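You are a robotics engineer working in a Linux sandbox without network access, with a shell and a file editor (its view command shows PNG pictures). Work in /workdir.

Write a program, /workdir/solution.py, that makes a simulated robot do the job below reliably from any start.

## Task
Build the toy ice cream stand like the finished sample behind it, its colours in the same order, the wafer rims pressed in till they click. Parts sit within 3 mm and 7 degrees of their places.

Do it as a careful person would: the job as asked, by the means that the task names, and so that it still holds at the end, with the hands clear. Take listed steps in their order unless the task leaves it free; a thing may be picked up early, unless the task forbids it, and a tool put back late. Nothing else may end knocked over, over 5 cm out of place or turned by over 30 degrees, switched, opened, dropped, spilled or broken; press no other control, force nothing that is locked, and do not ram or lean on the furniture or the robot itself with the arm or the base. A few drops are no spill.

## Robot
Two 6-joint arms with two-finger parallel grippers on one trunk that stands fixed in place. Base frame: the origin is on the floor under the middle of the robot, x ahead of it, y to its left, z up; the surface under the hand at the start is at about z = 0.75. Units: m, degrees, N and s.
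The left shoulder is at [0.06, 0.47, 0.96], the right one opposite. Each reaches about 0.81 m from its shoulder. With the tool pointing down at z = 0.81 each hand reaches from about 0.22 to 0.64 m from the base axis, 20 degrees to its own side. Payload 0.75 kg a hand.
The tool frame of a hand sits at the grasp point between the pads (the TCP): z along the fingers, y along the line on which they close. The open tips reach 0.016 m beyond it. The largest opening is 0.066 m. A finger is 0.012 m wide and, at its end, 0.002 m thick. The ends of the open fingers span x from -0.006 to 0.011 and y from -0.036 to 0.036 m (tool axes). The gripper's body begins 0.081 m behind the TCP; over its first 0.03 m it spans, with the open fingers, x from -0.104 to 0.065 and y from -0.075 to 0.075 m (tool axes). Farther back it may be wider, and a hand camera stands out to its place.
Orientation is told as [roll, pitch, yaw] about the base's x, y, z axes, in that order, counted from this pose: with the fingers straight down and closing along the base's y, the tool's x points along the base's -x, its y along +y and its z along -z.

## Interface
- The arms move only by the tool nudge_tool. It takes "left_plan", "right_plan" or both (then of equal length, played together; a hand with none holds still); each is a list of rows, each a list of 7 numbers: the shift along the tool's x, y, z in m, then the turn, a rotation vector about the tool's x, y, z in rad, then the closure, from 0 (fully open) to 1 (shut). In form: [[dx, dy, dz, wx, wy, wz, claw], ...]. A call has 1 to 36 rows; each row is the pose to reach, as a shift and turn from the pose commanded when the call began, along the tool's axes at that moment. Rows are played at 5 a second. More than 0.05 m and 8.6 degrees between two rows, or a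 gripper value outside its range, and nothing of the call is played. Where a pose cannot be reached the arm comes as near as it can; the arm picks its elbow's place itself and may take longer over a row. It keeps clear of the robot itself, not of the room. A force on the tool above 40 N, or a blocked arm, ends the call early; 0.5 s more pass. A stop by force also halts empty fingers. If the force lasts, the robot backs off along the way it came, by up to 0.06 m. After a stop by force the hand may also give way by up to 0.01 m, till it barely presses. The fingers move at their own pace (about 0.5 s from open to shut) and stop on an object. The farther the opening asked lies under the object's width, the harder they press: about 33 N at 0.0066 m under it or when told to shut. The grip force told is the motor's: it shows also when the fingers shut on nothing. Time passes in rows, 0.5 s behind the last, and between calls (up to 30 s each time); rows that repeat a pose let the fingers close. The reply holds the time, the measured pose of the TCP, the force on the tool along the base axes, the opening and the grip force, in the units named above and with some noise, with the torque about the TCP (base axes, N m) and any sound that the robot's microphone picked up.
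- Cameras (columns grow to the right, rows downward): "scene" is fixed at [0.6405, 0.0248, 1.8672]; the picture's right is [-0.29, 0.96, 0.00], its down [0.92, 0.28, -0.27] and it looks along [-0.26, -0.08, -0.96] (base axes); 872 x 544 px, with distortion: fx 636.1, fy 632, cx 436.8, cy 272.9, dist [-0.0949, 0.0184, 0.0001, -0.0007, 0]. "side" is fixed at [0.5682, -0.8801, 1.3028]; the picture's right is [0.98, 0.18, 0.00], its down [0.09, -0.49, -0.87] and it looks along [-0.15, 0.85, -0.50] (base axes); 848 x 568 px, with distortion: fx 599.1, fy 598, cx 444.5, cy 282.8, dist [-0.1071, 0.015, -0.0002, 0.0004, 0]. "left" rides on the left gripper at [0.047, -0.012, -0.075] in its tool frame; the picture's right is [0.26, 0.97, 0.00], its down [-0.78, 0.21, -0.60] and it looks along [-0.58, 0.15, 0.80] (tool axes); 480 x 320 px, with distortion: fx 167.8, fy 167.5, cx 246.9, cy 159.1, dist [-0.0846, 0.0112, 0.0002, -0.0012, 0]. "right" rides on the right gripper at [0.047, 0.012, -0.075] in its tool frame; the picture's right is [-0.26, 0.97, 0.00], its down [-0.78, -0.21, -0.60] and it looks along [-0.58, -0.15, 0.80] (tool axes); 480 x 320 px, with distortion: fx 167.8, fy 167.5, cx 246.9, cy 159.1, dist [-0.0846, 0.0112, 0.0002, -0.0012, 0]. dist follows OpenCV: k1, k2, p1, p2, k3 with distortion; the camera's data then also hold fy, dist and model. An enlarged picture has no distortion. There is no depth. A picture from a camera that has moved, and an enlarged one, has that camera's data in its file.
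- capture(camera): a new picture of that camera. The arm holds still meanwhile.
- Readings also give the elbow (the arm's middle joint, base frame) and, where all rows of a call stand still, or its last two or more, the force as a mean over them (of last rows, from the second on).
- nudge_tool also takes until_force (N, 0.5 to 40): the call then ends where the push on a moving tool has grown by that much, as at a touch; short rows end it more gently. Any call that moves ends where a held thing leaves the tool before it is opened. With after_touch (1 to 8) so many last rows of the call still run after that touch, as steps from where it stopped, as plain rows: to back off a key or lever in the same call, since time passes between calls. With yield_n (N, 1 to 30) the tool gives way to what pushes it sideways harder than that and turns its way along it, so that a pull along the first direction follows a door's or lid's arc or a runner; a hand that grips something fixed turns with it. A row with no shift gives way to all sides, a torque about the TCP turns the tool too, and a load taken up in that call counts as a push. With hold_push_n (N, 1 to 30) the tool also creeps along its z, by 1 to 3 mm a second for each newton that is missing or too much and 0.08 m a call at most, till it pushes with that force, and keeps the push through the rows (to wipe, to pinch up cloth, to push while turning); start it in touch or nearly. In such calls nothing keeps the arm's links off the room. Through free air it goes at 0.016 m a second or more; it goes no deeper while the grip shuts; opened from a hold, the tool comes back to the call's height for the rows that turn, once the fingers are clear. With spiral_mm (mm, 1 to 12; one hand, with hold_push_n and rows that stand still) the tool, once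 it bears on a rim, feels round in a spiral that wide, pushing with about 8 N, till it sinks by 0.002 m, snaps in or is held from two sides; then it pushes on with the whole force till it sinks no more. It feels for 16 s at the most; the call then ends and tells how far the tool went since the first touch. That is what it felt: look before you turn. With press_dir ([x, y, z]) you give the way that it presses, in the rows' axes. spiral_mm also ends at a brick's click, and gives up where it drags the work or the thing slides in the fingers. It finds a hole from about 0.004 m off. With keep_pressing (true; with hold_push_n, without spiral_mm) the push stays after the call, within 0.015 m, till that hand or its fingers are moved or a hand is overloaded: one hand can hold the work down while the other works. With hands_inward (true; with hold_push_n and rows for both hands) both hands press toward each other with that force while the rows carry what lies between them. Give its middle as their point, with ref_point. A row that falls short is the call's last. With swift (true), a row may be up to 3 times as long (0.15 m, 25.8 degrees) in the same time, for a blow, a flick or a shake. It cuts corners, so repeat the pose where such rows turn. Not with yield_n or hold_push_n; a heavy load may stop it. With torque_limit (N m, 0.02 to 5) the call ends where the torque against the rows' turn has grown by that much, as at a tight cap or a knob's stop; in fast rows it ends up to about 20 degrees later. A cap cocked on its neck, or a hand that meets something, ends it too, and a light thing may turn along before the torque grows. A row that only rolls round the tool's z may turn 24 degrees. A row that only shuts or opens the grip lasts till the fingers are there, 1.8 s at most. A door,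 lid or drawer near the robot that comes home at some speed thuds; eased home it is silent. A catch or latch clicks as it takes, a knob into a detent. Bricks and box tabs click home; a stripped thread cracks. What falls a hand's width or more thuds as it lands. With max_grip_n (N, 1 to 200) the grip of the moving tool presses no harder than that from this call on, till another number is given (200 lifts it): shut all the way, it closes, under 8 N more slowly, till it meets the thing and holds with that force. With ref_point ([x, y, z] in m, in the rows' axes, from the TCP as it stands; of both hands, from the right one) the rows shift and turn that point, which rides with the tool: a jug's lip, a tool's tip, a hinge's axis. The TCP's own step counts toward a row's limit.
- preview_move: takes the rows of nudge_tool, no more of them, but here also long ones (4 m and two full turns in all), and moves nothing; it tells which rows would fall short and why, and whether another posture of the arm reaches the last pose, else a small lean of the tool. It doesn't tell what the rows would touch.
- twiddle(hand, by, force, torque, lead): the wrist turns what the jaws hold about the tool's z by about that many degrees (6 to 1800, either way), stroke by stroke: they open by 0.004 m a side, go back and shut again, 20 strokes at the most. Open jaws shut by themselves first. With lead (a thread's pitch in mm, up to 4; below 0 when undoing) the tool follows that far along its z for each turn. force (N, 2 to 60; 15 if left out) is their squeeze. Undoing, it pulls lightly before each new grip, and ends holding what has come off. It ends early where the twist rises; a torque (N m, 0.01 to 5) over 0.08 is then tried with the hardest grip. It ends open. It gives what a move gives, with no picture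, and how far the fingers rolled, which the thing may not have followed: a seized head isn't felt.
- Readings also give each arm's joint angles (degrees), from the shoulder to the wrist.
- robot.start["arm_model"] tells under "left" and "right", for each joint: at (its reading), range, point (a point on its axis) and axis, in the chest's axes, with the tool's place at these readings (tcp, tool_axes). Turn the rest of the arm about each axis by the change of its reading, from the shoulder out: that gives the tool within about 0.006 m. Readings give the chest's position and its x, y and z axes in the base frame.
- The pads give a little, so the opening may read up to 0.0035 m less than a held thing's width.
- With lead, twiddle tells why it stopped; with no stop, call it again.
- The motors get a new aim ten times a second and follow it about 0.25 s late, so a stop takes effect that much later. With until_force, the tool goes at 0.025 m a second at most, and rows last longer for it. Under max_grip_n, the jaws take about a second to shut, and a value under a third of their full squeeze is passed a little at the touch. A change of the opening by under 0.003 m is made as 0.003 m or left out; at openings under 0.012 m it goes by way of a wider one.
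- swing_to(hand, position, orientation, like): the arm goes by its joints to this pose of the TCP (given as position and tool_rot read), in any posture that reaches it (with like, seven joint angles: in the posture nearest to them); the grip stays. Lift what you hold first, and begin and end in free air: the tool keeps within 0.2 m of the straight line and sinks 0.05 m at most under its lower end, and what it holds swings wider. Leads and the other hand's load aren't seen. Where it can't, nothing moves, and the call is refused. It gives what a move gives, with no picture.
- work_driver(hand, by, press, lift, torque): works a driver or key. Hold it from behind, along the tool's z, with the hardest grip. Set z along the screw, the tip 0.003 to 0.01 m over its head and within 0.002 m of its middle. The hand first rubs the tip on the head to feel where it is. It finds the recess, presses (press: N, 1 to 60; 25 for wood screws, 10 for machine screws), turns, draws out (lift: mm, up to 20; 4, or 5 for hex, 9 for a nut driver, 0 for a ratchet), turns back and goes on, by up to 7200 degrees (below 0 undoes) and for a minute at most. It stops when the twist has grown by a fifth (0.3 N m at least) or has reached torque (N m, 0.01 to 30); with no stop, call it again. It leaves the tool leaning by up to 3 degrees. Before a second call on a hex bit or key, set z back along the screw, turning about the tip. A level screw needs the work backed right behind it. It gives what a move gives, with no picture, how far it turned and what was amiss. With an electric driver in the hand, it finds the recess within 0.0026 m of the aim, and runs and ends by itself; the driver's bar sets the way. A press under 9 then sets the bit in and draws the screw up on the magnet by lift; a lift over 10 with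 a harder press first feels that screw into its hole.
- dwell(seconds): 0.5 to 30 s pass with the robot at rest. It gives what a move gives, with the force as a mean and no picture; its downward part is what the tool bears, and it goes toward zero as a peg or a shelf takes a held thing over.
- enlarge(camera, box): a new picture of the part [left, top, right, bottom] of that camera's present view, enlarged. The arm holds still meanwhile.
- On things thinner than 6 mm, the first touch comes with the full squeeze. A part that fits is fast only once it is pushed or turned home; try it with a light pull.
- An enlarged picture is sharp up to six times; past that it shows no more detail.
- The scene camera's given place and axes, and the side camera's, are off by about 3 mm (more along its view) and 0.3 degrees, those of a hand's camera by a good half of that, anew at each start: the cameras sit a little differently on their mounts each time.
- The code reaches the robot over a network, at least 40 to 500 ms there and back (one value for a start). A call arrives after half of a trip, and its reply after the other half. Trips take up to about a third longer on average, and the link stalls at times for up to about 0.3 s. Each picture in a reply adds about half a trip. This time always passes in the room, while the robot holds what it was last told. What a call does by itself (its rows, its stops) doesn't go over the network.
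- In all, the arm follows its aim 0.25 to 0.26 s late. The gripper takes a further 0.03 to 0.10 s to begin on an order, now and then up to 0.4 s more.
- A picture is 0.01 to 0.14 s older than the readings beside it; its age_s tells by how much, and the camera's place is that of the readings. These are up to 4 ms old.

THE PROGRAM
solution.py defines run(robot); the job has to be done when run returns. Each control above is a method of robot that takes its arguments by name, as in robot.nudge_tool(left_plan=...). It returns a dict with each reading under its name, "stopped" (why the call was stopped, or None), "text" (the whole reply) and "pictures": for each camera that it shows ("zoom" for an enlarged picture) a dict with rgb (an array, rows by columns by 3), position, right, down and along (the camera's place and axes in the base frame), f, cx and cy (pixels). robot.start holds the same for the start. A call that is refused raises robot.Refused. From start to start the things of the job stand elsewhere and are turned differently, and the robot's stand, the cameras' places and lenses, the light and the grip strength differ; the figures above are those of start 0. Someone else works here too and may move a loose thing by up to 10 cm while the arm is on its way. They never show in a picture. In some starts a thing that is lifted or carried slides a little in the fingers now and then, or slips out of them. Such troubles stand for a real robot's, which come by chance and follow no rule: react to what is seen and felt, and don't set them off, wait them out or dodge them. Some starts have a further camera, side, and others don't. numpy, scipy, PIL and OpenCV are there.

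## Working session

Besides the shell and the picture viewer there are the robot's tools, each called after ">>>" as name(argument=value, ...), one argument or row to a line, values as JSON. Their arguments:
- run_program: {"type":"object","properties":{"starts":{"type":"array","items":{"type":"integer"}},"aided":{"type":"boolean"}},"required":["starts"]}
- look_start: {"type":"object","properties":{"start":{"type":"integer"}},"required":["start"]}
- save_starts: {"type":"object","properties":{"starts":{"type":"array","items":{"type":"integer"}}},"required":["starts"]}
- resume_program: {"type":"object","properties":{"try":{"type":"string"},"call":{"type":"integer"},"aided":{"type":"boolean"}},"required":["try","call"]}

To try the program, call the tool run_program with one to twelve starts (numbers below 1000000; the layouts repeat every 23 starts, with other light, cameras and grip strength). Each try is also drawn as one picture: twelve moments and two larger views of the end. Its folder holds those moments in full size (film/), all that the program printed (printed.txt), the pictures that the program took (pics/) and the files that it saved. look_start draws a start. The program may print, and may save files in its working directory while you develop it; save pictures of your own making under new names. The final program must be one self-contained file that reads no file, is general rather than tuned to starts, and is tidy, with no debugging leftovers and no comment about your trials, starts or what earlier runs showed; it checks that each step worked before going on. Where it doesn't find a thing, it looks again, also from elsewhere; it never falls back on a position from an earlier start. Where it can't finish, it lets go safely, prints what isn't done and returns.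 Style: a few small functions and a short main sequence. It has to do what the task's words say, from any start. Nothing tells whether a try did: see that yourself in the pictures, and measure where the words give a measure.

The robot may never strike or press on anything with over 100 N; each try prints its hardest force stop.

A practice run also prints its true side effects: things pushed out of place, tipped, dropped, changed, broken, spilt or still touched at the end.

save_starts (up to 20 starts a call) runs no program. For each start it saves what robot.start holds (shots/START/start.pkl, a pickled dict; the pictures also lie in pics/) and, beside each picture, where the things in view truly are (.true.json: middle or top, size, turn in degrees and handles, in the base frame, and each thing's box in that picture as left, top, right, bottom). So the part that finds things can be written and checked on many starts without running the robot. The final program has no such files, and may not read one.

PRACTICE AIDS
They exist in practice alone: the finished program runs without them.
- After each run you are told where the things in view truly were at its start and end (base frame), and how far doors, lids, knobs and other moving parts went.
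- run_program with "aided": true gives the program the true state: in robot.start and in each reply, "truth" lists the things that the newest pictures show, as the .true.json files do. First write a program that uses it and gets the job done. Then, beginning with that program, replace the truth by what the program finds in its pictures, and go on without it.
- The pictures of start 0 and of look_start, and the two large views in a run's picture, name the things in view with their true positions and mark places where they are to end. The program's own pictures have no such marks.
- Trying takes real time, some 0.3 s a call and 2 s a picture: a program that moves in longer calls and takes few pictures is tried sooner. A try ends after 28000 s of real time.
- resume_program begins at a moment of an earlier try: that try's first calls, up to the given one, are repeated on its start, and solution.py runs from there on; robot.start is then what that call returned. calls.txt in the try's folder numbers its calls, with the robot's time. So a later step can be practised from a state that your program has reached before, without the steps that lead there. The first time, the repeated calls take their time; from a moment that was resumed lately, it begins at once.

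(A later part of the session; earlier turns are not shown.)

```bash
cd /workdir && ls && ls src dev tools && wc -l src/p*.py && cat tools/build.py
```

```text
dev
pics
runs
shots
solution.py
src
src_bak_059
start0
tools
v
dev:
collect.py
hooks.py
jit.py
x1.py
x10.py
x11.py
x12.py
x2.py
x3.py
x4.py
x5.py
x9.py
xr.py

src:
__pycache__
geo0.py
kin0.py
lib.py
p1_geometry.py
p2_pictures.py
p3_arm.py
p4_finding.py
p5_calibration.py
p6_planning.py
p7_world.py
p8_job.py

tools:
build.py
bundle.py
calpose.py
dbg.py
dims.py
dm.py
errfit.py
fake.py
handloc.py
lg.sh
mont.py
off.py
plot.py
resume.sh
sagfit.py
sagfit2.py
scoopfit.py
show.py
step2.py
stepresp.py
sub.py
t_begin.py
t_cal.py
t_cases.py
t_cmp.py
t_col.py
t_edge.py
t_hand.py
t_mem.py
t_moved.py
t_odd.py
t_plan.py
t_push.py
t_reach.py
t_scoop.py
t_share.py
t_stand.py
t_survey.py
t_why.py
t_wood.py
   290 src/p1_geometry.py
   263 src/p2_pictures.py
   231 src/p3_arm.py
   234 src/p4_finding.py
    58 src/p5_calibration.py
   255 src/p6_planning.py
   243 src/p7_world.py
   458 src/p8_job.py
  2032 total
import glob,sys
src=''.join(open(f).read() for f in sorted(glob.glob('/workdir/src/p[0-9]_*.py')))
open('/workdir/src/lib.py','w').write(src)
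if len(sys.argv)>1:
    open('/workdir/solution.py','w').write(src+''.join(open(f).read() for f in sys.argv[2:]))
```

```bash
cd /workdir && cat src/p1_*.py src/p2_*.py
```

```text
"""Builds the toy ice cream stand like the sample behind it.

The overhead camera finds the parts.  The hand cameras tell where a hand truly is and how a part
sits in its fingers, by fitting the parts' known outlines to the picture.  Every grasp is planned
together with its placement, so that the arm can reach both and touches nothing else.
"""
import contextlib
import copy
import functools
import itertools

import cv2
import numpy as np
from scipy.optimize import least_squares, linear_sum_assignment
from scipy.spatial.distance import cdist
from scipy.spatial.transform import Rotation

MM, DEG, TINY = 1e-3, np.pi / 180, 1e-5
TABLE = 0.75
ORIGIN, UP = np.zeros(3), np.array([0.0, 0.0, 1.0])
MM_AND_DEG = np.repeat([MM, DEG], 3)
CHANCE = np.random.default_rng(0)


class Failed(Exception):
    """A step did not work out."""


# ---------------------------------------------------------------- poses

def norm(v):
    return np.linalg.norm(v, axis=-1)


def unit(v):
    return v / np.maximum(norm(v), 1e-12)[..., None]


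def turn(vector):
    """Rotation matrices of rotation vectors."""
    vector = np.array(vector, float)
    return Rotation.from_rotvec(vector.reshape(-1, 3)).as_matrix().reshape(vector.shape + (3,))


def rx(angle):
    return turn(np.multiply.outer(angle, [1, 0, 0]))


def ry(angle):
    return turn(np.multiply.outer(angle, [0, 1, 0]))


def rz(angle):
    return turn(np.multiply.outer(angle, UP))


def pose(R=np.eye(3), p=(0, 0, 0)):
    T = np.zeros(np.broadcast_shapes(np.shape(R)[:-2], np.shape(p)[:-1]) + (4, 4))
    T[..., :3, :3], T[..., :3, 3], T[..., 3, 3] = R, p, 1
    return T


def shift(x=0.0, y=0.0, z=0.0):
    return pose(p=(x, y, z))


def above(T, height):
    return pose(p=np.multiply.outer(height, UP)) @ T


inv = np.linalg.inv


def apply(T, points):
    """Points moved by a pose, or by each of many poses."""
    return points @ np.swapaxes(T[..., :3, :3], -1, -2) + (T[..., None, :3, 3] if T.ndim > 2 else T[:3, 3])


def twist(x, pivot=ORIGIN):
    """The motion that turns by x[3:] about the pivot and shifts by x[:3]."""
    R = turn(x[..., 3:])
    return pose(R, pivot + x[..., :3] - R @ pivot)


def untwist(T, pivot=ORIGIN):
    return np.r_[apply(T, pivot) - pivot, Rotation.from_matrix(T[:3, :3]).as_rotvec()]


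def apart(A, B):
    """Distance and angle between two poses."""
    x = untwist(B @ inv(A), A[:3, 3])
    return norm(x[:3]), norm(x[3:])


def tilt_of(T):
    return np.arccos(np.clip(T[..., 2, 2], -1, 1))


def wrap(angle):
    return (angle + np.pi) % (2 * np.pi) - np.pi


# ---------------------------------------------------------------- shapes (sizes in mm)

def ring(n, radius, z, x=0):
    a = np.arange(n) * 2 * np.pi / n
    return np.c_[x + radius * np.cos(a), radius * np.sin(a), np.full(n, z)] * MM


def hexagon(flats, z, x=0):
    return ring(6, flats / np.sqrt(3), z, x)


def oblong(x0, x1, y0, y1, z):
    return np.array([(x1, y1, z), (x0, y1, z), (x0, y0, z), (x1, y0, z)]) * MM


def octagon(length, width, cut, z):
    a, b = length / 2, width / 2
    half = [(a, b - cut), (a - cut, b), (cut - a, b), (-a, b - cut)]
    return np.array([(s * x, s * y, z) for s in (1, -1) for x, y in half]) * MM


class Solid:
    """A convex body through a stack of outlines.  An edge is its two ends and two face normals."""

    def __init__(self, *outlines):
        V = np.array(outlines)
        W = np.roll(V, -1, 1)
        side = unit(np.cross(W[1:] - V[:-1], V[1:] - W[:-1]))
        cap = np.broadcast_to(UP, V[:1].shape)
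        faces = np.concatenate([-cap, side, cap])
        normals = np.vstack([-UP, side.reshape(-1, 3), UP])
        anchors = np.vstack([V[0, 0], V[:-1].reshape(-1, 3), V[-1, 0]])
        self.normals, self.offsets = normals, (normals * anchors).sum(1)
        self.corners = V.reshape(-1, 3)
        self.middle = self.corners.mean(0)
        self.radius = norm(self.corners - self.middle).max()
        self.edges = np.concatenate([np.stack([V, W, faces[:-1], faces[1:]], 2).reshape(-1, 4, 3),
                                     np.stack([V[:-1], V[1:], side, np.roll(side, 1, 1)], 2).reshape(-1, 4, 3)])

    def distance(self, points):
        return (points @ self.normals.T - self.offsets).max(-1)


def box(x0, x1, y0, y1, z0, z1):
    return Solid(oblong(x0, x1, y0, y1, z0), oblong(x0, x1, y0, y1, z1))


def lathe(n, *profile):
    return Solid(*[ring(n, radius, z) for radius, z in profile])


def hexagonal(*profile):
    return Solid(*[hexagon(flats, z) for flats, z in profile])


def hole_edges(outline):
    ends, up = np.roll(outline, -1, 0), np.broadcast_to(UP, outline.shape)
    return np.stack([outline, ends, up if outline[0, 2] else -up, unit(np.cross(up, ends - outline))], 1)


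class Shape:
    """Solids with holes in their top or bottom, and points along the edges that show in pictures."""

    def __init__(self, solids, holes=(), step=2.5, top_only=False):
        self.solids, self.holes = solids, holes
        self.corners = np.vstack([s.corners for s in solids])
        self.middle = (self.corners.min(0) + self.corners.max(0)) / 2
        self.radius = norm(self.corners - self.middle).max()
        E = np.concatenate([s.edges for s in solids] + [hole_edges(h) for h in holes])
        if top_only:
            E = E[E[:, :2, 2].min(1) > self.corners[:, 2].max() - 1e-5]
        counts = np.maximum(1, np.round(norm(E[:, 1] - E[:, 0]) / (step * MM))).astype(int)
        t = np.concatenate([(np.arange(n) + .5) / n for n in counts])[:, None]
        E = np.repeat(E, counts, 0)
        self.points, self.along = E[:, 0] * (1 - t) + E[:, 1] * t, unit(E[:, 1] - E[:, 0])
        self.faces = E[:, 2:]
        self.sharp = (E[:, 2] * E[:, 3]).sum(1) < .7
        self.skin = self.surface_points()

    def distance(self, points):
        return np.min([s.distance(points) for s in self.solids], 0)

    def surface_points(self, cell=6 * MM):
        """Points about a cell apart all over the surface, for keeping clear of it."""
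        low, high = self.corners.min(0), self.corners.max(0)
        grid = np.stack(np.meshgrid(*[np.linspace(a, b, int((b - a) / cell) + 2) for a, b in zip(low, high)]), -1)
        found = [self.corners]
        for solid in self.solids:
            P = grid.reshape(-1, 3)
            P = P[np.abs(solid.distance(P)) < cell * .7]
            for _ in range(3):
                gaps = P @ solid.normals.T - solid.offsets
                P = P - solid.normals[gaps.argmax(1)] * gaps.max(1)[:, None]
            found.append(P)
        P = np.vstack(found)
        return P[np.unique(np.round(P / (cell * .6)), axis=0, return_index=True)[1]]


SOCKET_X, CONE_X = 108, 68
SHAPES = {
    'base': Shape([Solid(octagon(260, 92, 12, 0), octagon(260, 92, 12, 16))],
                  [hexagon(25, 16, x) for x in (-SOCKET_X, SOCKET_X)], 4, top_only=True),
    'deck': Shape([Solid(octagon(244, 55.8, 8, 0), octagon(244, 55.8, 8, 10))],
                  [hexagon(flats, z, x) for x in (-CONE_X, 0, CONE_X) for flats, z in ((36, 10), (29.4, 0))]
                  + [ring(16, 6.8, 10, x) for x in (-SOCKET_X, SOCKET_X)], 4),
    'pillar': Shape([hexagonal((23.8, 0), (23.8, 63.2), (22.5, 63.9)), lathe(16, (6, 63.9), (6, 77), (4.05, 80))]),
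    'cone': Shape([hexagonal((1.6, 0), (47.5, 69.5))], [hexagon(42, 69.5)]),
    'rim': Shape([hexagonal((34.8, 0), (41.6, 8.4)), hexagonal((50.9, 8.4), (50.9, 16), (49, 17))],
                 [ring(16, 8.5, 17)]),
    'scoop': Shape([lathe(24, *[(22.85 * np.cos(a), 28.9 + 22.85 * np.sin(a)) for a in np.arange(-24, 90, 12) * DEG]),
                    lathe(22, *[(np.tile([r + tooth, r - tooth], 11), z)
                                for r, tooth, z in ((21.1, 1, 14.05), (23.5, 1.15, 17), (23.3, .8, 23), (22, 0, 26))]),
                    lathe(16, (4.55, 0), (6.35, 2), (6.35, 14.05))], step=3),
    'rack': Shape([box(-108, 108, -28, 28, 56, 66), box(-108, 108, -42, 42, 0, 6),
                   box(-108, -98, -28, 28, 6, 56), box(98, 108, -28, 28, 6, 56)],
                  [hexagon(36, 66, x) for x in (-CONE_X, 0, CONE_X)], 5),
    'board': Shape([box(-108, 108, -32, 32, 0, 19)], [ring(16, 7, 19, x) for x in (-CONE_X, 0, CONE_X)], 5),
    'plinth': Shape([box(-145, 145, -55, 55, 0, 50)], step=6),
}


TIP = 16.5 * MM


@functools.cache
def hand_shape(gap):
    """The gripper in its tool frame, with the fingertips this many mm apart."""
    sections = [(-70, -24, 29, 8.2, 26), (-48, -23, 29, 6.1, 25.5), (-20, -13.5, 19, 3.5, 17.5), (16.5, -.5, 10, 0, 2)]
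    fingers = [Solid(*[oblong(x0, x1, *sorted((s * (gap / 2 + y0), s * (gap / 2 + y1))), z) for z, x0, x1, y0, y1 in sections])
               for s in (1, -1)]
    pads = [box(-6, 6, y, y + 3, -16, 16) for y in (gap / 2, -gap / 2 - 3)]
    return fingers + pads + [box(-24, 24, -79, 79, -96, -65), box(-38, 34, -64, 64, -100, -86), box(20, 69, -29, 29, -96, -61),
                             box(-113, -30, -28, 28, -140, -86), box(-39, 29, -39, 39, -225, -96)]


def hand_corners(gap):
    return np.vstack([solid.corners for solid in hand_shape(gap)])


class Thing:
    def __init__(self, kind, T, colour=None):
        self.kind, self.T, self.shape = kind, T, SHAPES[kind]
        self.colour = colour or COLOUR_OF[kind]

    @property
    def middle(self):
        return apply(self.T, self.shape.middle)

    def at(self, T):
        return Thing(self.kind, T, self.colour)

    def sits_at(self, T, beside, higher):
        """Whether its middle is no farther beside where it would be at T, and no corner farther above."""
        rise = (apply(self.T, self.shape.corners) - apply(T, self.shape.corners))[:, 2]
        return norm((self.middle - apply(T, self.shape.middle))[:2]) < beside and -12 * MM < rise.min() and rise.max() < higher


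def move_along(things, motion):
    for thing in things:
        thing.T = motion @ thing.T


COLOUR_OF = {'base': 'white', 'deck': 'teal', 'pillar': 'red', 'cone': 'brown', 'rim': 'tan',
             'rack': 'wood', 'board': 'wood', 'plinth': 'wood'}
FLAVOURS = ('pink', 'green', 'purple')

# Where each part belongs, in the frame of the base.
PILLAR_Z, DECK_Z, CONE_Z, RIM_Z, SCOOP_Z = np.array([4, 68, 26, 87.1, 89.7]) * MM


def place_of(kind, slot):
    across = {'pillar': SOCKET_X, 'deck': 0}.get(kind, CONE_X) * slot * MM
    return shift(across, 0, {'pillar': PILLAR_Z, 'deck': DECK_Z, 'cone': CONE_Z, 'rim': RIM_Z, 'scoop': SCOOP_Z}[kind])


def seats(holder, kind):
    """The poses of parts of this kind in the holes of a holder."""
    height = {('rack', 'cone'): 14 * MM, ('board', 'scoop'): 5 * MM}.get((holder.kind, kind))
    return [holder.T @ shift(x * MM, 0, height) for x in (-CONE_X, 0, CONE_X) if height]


def sample_things(T, flavours=('any',) * 3):
    """The finished stand on its plinth."""
    base = T @ shift(z=50 * MM)
    things = [Thing('plinth', T), Thing('base', base)]
    things += [Thing(kind, base @ place_of(kind, slot)) for kind, slots in
               (('pillar', (-1, 1)), ('deck', (0,)), ('cone', (-1, 0, 1)), ('rim', (-1, 0, 1))) for slot in slots]
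    return things + [Thing('scoop', base @ place_of('scoop', slot), f) for slot, f in zip((-1, 0, 1), flavours)]


# ---------------------------------------------------------------- pictures

# log(red/green), log(blue/green) and log brightness against the table's; spread of the brightness below and above
PALETTE = {
    'table': (0, 0, 0, .6, .15), 'shade': (-.03, .1, -1.2, .7, .5), 'mat': (-.24, .03, -.1, .5, .3),
    'white': (-.05, .1, .25, .12, .3), 'teal': (-.8, .17, -.5, .6, .4), 'red': (.95, -.03, -.85, .6, .4),
    'brown': (.42, -.15, -1.1, 1., .25), 'tan': (.15, -.27, -.18, .3, .25), 'wood': (.2, -.19, -.55, .6, .17),
    'pink': (.46, .3, -.15, .6, .3), 'green': (-.45, -.24, -.25, .45, .3), 'purple': (.24, .73, -.45, .6, .4),
    'toy': (-.66, -.52, -.8, .6, .3), 'yellow': (.08, -1.1, -.5, .6, .4),
    'pale red': (.45, .07, -.5, .3, .2), 'pale brown': (.24, 0, -.9, .5, .25),
}
BACKGROUND = ('table', 'shade', 'mat')


def kindred(colour):
    return {'tan': ('tan', 'wood'), 'wood': ('tan', 'wood'), 'red': ('red', 'pale red'), 'brown': ('brown', 'pale brown'),
            'any': FLAVOURS}.get(colour, (colour,))


def colour_shares(rgb, table):
    """For each pixel, how likely it is to be of each colour of the palette."""
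    rel = np.log(rgb + 3) - np.log(table + 3).astype(np.float32)
    u, v, bright = rel[..., 0] - rel[..., 1], rel[..., 2] - rel[..., 1], rel.mean(-1)
    grain = .035 + 1.2 / (rgb.mean(-1) + 8)
    odds = {}
    for name, (cu, cv, level, below, above) in PALETTE.items():
        size = float(np.hypot(cu, cv))
        a, b = (cu / size, cv / size) if size else (1, 0)
        along, across = grain + .2 * size, grain + .07 * size
        far = (((u - cu) * a + (v - cv) * b) / along) ** 2 + (((v - cv) * a - (u - cu) * b) / across) ** 2
        far += ((bright - level) / np.where(bright < level, np.float32(below), np.float32(above))) ** 2
        odds[name] = (1 + far / 8) ** -5.5 / (along * across * (below + above))
    total = sum(odds.values())
    return {name: share / total for name, share in odds.items()}


class View:
    """A picture.  T is its camera's pose, q the joint angles of a hand camera's arm, blind what the fingers hide."""

    def __init__(self, picture, camera=None):
        self.rgb = picture['rgb'].astype(np.float32)
        self.size = np.array(self.rgb.shape[1::-1])
        U, _, Vt = np.linalg.svd(np.c_[picture['right'], picture['down'], picture['along']])
        self.T = pose(U @ Vt, picture['position'])
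        self.focal = np.array([picture['f'], picture.get('fy', picture['f'])])
        self.centre = np.array([picture['cx'], picture['cy']])
        self.dist = np.array(picture.get('dist', np.zeros(5)), float)
        self.camera, self.q = camera, None
        self.table, self.blind, self.memory = camera and camera.table, np.zeros(self.rgb.shape[:2], np.uint8), {}

    @property
    def eye(self):
        return self.T[:3, 3]

    def project(self, points):
        Q = (points - self.eye) @ self.T[:3, :3]
        depth = np.maximum(Q[..., 2], 1e-3)
        x, y = np.clip(Q[..., 0] / depth, -3, 3), np.clip(Q[..., 1] / depth, -3, 3)
        r = x * x + y * y
        k1, k2, p1, p2, _ = self.dist
        k = 1 + k1 * r + k2 * r * r
        bent = np.stack([x * k + 2 * p1 * x * y + p2 * (r + 2 * x * x), y * k + p1 * (r + 2 * y * y) + 2 * p2 * x * y], -1)
        return bent * self.focal + self.centre

    def ground(self, pixels, z):
        """The points at height z that these pixels show."""
        flat = (np.reshape(pixels, (-1, 1, 2)) - self.centre) / self.focal
        flat = cv2.undistortPoints(flat, np.eye(3), self.dist)[:, 0]
        rays = np.c_[flat, np.ones(len(flat))] @ self.T[:3, :3].T
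        return self.eye + rays * ((z - self.eye[2]) / rays[:, 2])[:, None]

    def shows(self, pixels, margin=3):
        inside = ((pixels > margin) & (pixels < self.size - 1 - margin)).all(-1)
        return inside & (self.lookup(self.blind, pixels) == 0)

    def lookup(self, image, pixels):
        index = np.clip(np.round(pixels), 0, self.size - 1).astype(int)
        return image[index[..., 1], index[..., 0]]

    def scale(self, point):
        """Pixels to the metre at this point."""
        return self.focal[0] / norm(point - self.eye)

    def share(self, *colours):
        """How likely each pixel is to be of one of these colours."""
        if 'shares' not in self.memory:
            self.memory['shares'] = colour_shares(cv2.GaussianBlur(self.rgb, (0, 0), .7), self.table)
        if colours not in self.memory:
            self.memory[colours] = sum(self.memory['shares'][colour] for colour in colours)
        return self.memory[colours]

    def around(self, pixel, factor, size):
        """A smaller view, scaled by factor, with this pixel in its middle."""
        part = copy.copy(self)
        part.size = np.array(size)
        offset = part.size // 2 - pixel * factor
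        part.focal, part.centre = self.focal * factor, self.centre * factor + offset
        part.blind = np.zeros(part.size[::-1], np.uint8)
        return part

    def lit(self, things):
        """Takes the colour of the bare table top as the measure of all colours, if enough of it shows."""
        grid = np.stack(np.meshgrid(np.arange(.26, .7, .012), np.arange(-.42, .42, .012), [TABLE]), -1).reshape(-1, 3)
        pixels = self.project(grid)
        colours = self.lookup(self.rgb, pixels[self.shows(pixels) & ~hidden(grid, self.eye, things, .01)])
        if self.table is not None:
            colours = colours[np.ptp(np.log((colours + 3) / self.table), axis=1) < .25]
        if len(colours) < 150:
            colours = self.rgb[self.blind == 0] if self.table is None else np.array([self.table])
        self.table = self.camera.table = np.median(colours[colours[:, 1] >= np.percentile(colours[:, 1], 35)], 0)
        return self

    def paint(self, solids, T, mask=None):
        """The mask of what these solids cover."""
        mask = np.zeros_like(self.blind) if mask is None else mask
        for solid in solids:
            points = apply(T, np.linspace(solid.edges[:, 0], solid.edges[:, 1], 4).reshape(-1, 3))
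            points = points[(points - self.eye) @ self.T[:3, 2] > .005]
            if len(points):
                cv2.fillConvexPoly(mask, cv2.convexHull(np.round(self.project(points) * 4).astype(np.int32)), 1, shift=2)
        return mask


def hidden(points, eye, things, grow=0.0):
    """Which of the points lie behind one of the things."""
    out = np.zeros(len(points), bool)
    for thing in things:
        back = inv(thing.T)
        P = apply(back, points)
        rays = apply(back, eye) - P
        length, rays = norm(rays), unit(rays)
        for solid in thing.shape.solids:
            nearest = P + rays * np.clip(((solid.middle - P) * rays).sum(1), 0, length)[:, None]
            i = np.flatnonzero(norm(nearest - solid.middle) < solid.radius + grow)
            if len(i):
                slope = rays[i] @ solid.normals.T
                t = (solid.offsets + grow - P[i] @ solid.normals.T) / np.where(np.abs(slope) < 1e-9, 1e-9, slope)
                out[i] |= np.where(slope < 0, t, 0).max(1) < np.minimum(np.where(slope >= 0, t, 9).min(1), length[i])
    return out


class Outline:
    """The edge points of a thing that a view should show: each with its pixel, its outward normal
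    in the picture, and whether it borders on the background (else it is a crease)."""

    def __init__(self, thing, view, others=()):
        shape, R = thing.shape, thing.T[:3, :3]
        sight = unit(apply(inv(thing.T), view.eye) - shape.points)
        facing = (sight[:, None] * shape.faces).sum(2)
        turning = facing.prod(1) < 0
        end_on = np.abs((sight * shape.along).sum(1)) > .985
        i = np.flatnonzero((turning | (shape.sharp & (facing.min(1) > .2)) | (thing.kind == 'base')) & ~end_on)
        i = i[view.shows(view.project(apply(thing.T, shape.points[i])))]
        points = apply(thing.T, shape.points[i])
        seen = ~hidden(points, view.eye, [thing], -.2 * MM) & ~hidden(points, view.eye, others, .7 * MM)
        i, self.points = i[seen], points[seen]
        self.pixels = view.project(self.points)
        along = view.project(self.points + shape.along[i] @ R.T * 1e-4) - self.pixels
        self.length = np.clip(norm(along) / 1e-4 / view.scale(self.points), 0, 1)
        outward = view.project(self.points + shape.faces[i].sum(1) @ R.T * 1e-4) - self.pixels
        normals = unit(along)[:, ::-1] * [1, -1]
        self.normals = normals * np.where((outward * normals).sum(1) < 0, -1, 1)[:, None]
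        beyond = self.points + unit(self.points - view.eye) * .15
        before_itself = hidden(beyond + unit(shape.faces[i].sum(1) @ R.T) * 2 * MM, view.eye, [thing])
        self.border = turning[i] & ~before_itself
        self.colours = kindred(thing.colour) + kindred('brown') * (thing.colour == 'red')
        if thing.kind == 'base':
            self.border[:] = True

    def measure(self, view, reach):
        """How far along each normal the edge truly lies, and how clearly it shows (0 to 1)."""
        steps = np.arange(-reach - 2.5, reach + 2.6, .5)
        sideways = self.normals[:, ::-1] * [1, -1]
        lines = (self.pixels[:, None] + steps[:, None] * self.normals[:, None]).astype(np.float32)

        def read(image, side=0):
            return cv2.remap(image, lines + side * sideways[:, None].astype(np.float32), None, cv2.INTER_LINEAR,
                             borderMode=cv2.BORDER_REPLICATE)

        profile = sum(read(view.rgb, side) for side in (-1, 0, 1)) / 3
        slope = norm(profile[:, 5:-2] - profile[:, 2:-5])
        own = read(view.share(*self.colours))
        inner, outer = np.maximum(own[:, :-7], own[:, 1:-6]), np.minimum(own[:, 7:], own[:, 6:-1])
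        fitting = np.where(self.border[:, None], inner * (1 - .85 * outer), .5 * np.maximum(inner, outer) * (reach < 4))
        places = (steps[3:-4] + steps[4:-3]) / 2
        left, mid, right = slope[:, :-2], slope[:, 1:-1], slope[:, 2:]
        clear = (mid >= np.maximum(left, right)) * (fitting[:, 1:-1] * mid ** 2 / (mid ** 2 + 12 ** 2))
        best = (clear * np.exp(-.5 * (places[1:-1] / (reach + 1)) ** 2) * mid ** .3).argmax(1)
        left, mid, right, clear = (a[np.arange(len(a)), best] for a in (left, mid, right, clear))
        return places[1:-1][best] + .25 * (left - right) / np.minimum(left - 2 * mid + right, -1e-6) * (clear > 0), clear


def edge_rows(thing, view, others, reach, motions):
    """One row for each edge point: how far the motions (each of size TINY) shift it in the picture, how far
    it is off, its weight, and whether it is on the border and shows clearly."""
    line = Outline(thing, view, [t for t in others if t is not thing])
    if not len(line.points):
        return np.zeros((0, len(motions) + 4))
    slopes = ((view.project(apply(motions, line.points)) - line.pixels) * line.normals).sum(2).T / TINY
    offsets, clear = line.measure(view, reach)
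    density = np.clip(view.scale(line.points) * line.length * MM, .05, 1)
    return np.c_[slopes, offsets, clear * density, line.border, clear > .15]


def best_step(rows, reach, spread, so_far):
    """The step that fits most of the rows, and which of them it fits."""
    J, offsets, weights = rows[:, :-4], rows[:, -4], rows[:, -3]
    x, prior = np.zeros(len(spread)), np.diag(1 / np.square(spread))
    for width in (reach, reach * .6, reach * .4, reach * .4):
        w = weights / (1 + ((offsets - J @ x) / width) ** 2) ** 2 / (.5 + .15 * reach) ** 2
        x = np.linalg.solve(J.T @ (J * w[:, None]) + prior, J.T @ (w * offsets) - prior @ so_far)
    return x, (np.abs(offsets - J @ x) < 1.2) & (rows[:, -1] > 0)


def align(things, views, frame, spread, others=(), reaches=(6, 4, 3, 2, 1.5), start=np.eye(4)):
    """The motion that lays the things' edges on those in the views; spread says how far it is expected to go,
    along and about the frame's axes.  Also returned: the share of their border that was found in place."""
    motion, jolts = start, frame @ twist(np.eye(6) * TINY) @ inv(frame)
    for reach in reaches:
        moved = [t.at(motion @ t.T) for t in things]
        rows = np.vstack([edge_rows(thing, view, moved + list(others), reach, jolts) for view in views for thing in moved])
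        x, found = best_step(rows, reach, spread, untwist(inv(frame) @ motion @ frame))
        motion = frame @ twist(x) @ inv(frame) @ motion
    return motion, (found * rows[:, -2]).sum() / max(rows[:, -2].sum(), 15)


def border_found(things, view, others):
    """How many points of the things' border the view shows in place, and how many it should."""
    rows = np.vstack([edge_rows(thing, view, things + list(others), 1.5, np.eye(4)[None]) for thing in things])
    return ((np.abs(rows[:, -4]) < 1.2) * rows[:, -2] * rows[:, -1]).sum(), max(rows[:, -2].sum(), 15)


def edges_found(thing, views, others):
    """The share of a thing's border and creases that the views show in place."""
    rows = np.vstack([edge_rows(thing, view, others, 1.5, np.eye(4)[None]) for view in views])
    weights = .5 + .5 * rows[:, -2]
    return ((np.abs(rows[:, -4]) < 1.2) * rows[:, -1] * weights).sum() / max(weights.sum(), 15)


def rough_align(things, view, frame, spread, others=(), rounds=4, tries=600):
    """A first guess for align where the things may be far off: the motion, among many drawn from
    the spread, that puts their colours inside their outlines and other colours outside."""
    best, width = np.zeros(6), np.array(spread, float)
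    for _ in range(rounds):
        moved = [t.at(frame @ twist(best) @ inv(frame) @ t.T) for t in things]
        draws = best + np.vstack([np.zeros(6), CHANCE.normal(size=(tries, 6)) * width])
        motions = frame @ twist(draws) @ inv(frame @ twist(best))
        score = -.3 * np.square(draws / spread).sum(1)
        for thing in moved:
            line = Outline(thing, view, [t for t in moved if t is not thing] + list(others))
            i = np.flatnonzero(line.border)
            i = i[::len(i) // 50 + 1]
            if len(i):
                blur = np.clip(norm(width[:3]) * view.scale(thing.middle) * .15 + norm(width[3:]) * 12, 1, 5)
                own = cv2.GaussianBlur(view.share(*line.colours), (0, 0), blur)
                pixels, step = view.project(apply(motions, line.points[i])), line.normals[i] * (1 + blur)
                gain = view.lookup(own, pixels - step) - view.lookup(own, pixels + step)
                score += (gain * view.shows(pixels)).sum(1)
        elite = draws[np.argsort(-score)[:12]]
        best, width = elite[0], np.maximum(elite.std(0) * .6, width * .4)
    return frame @ twist(best) @ inv(frame)
```

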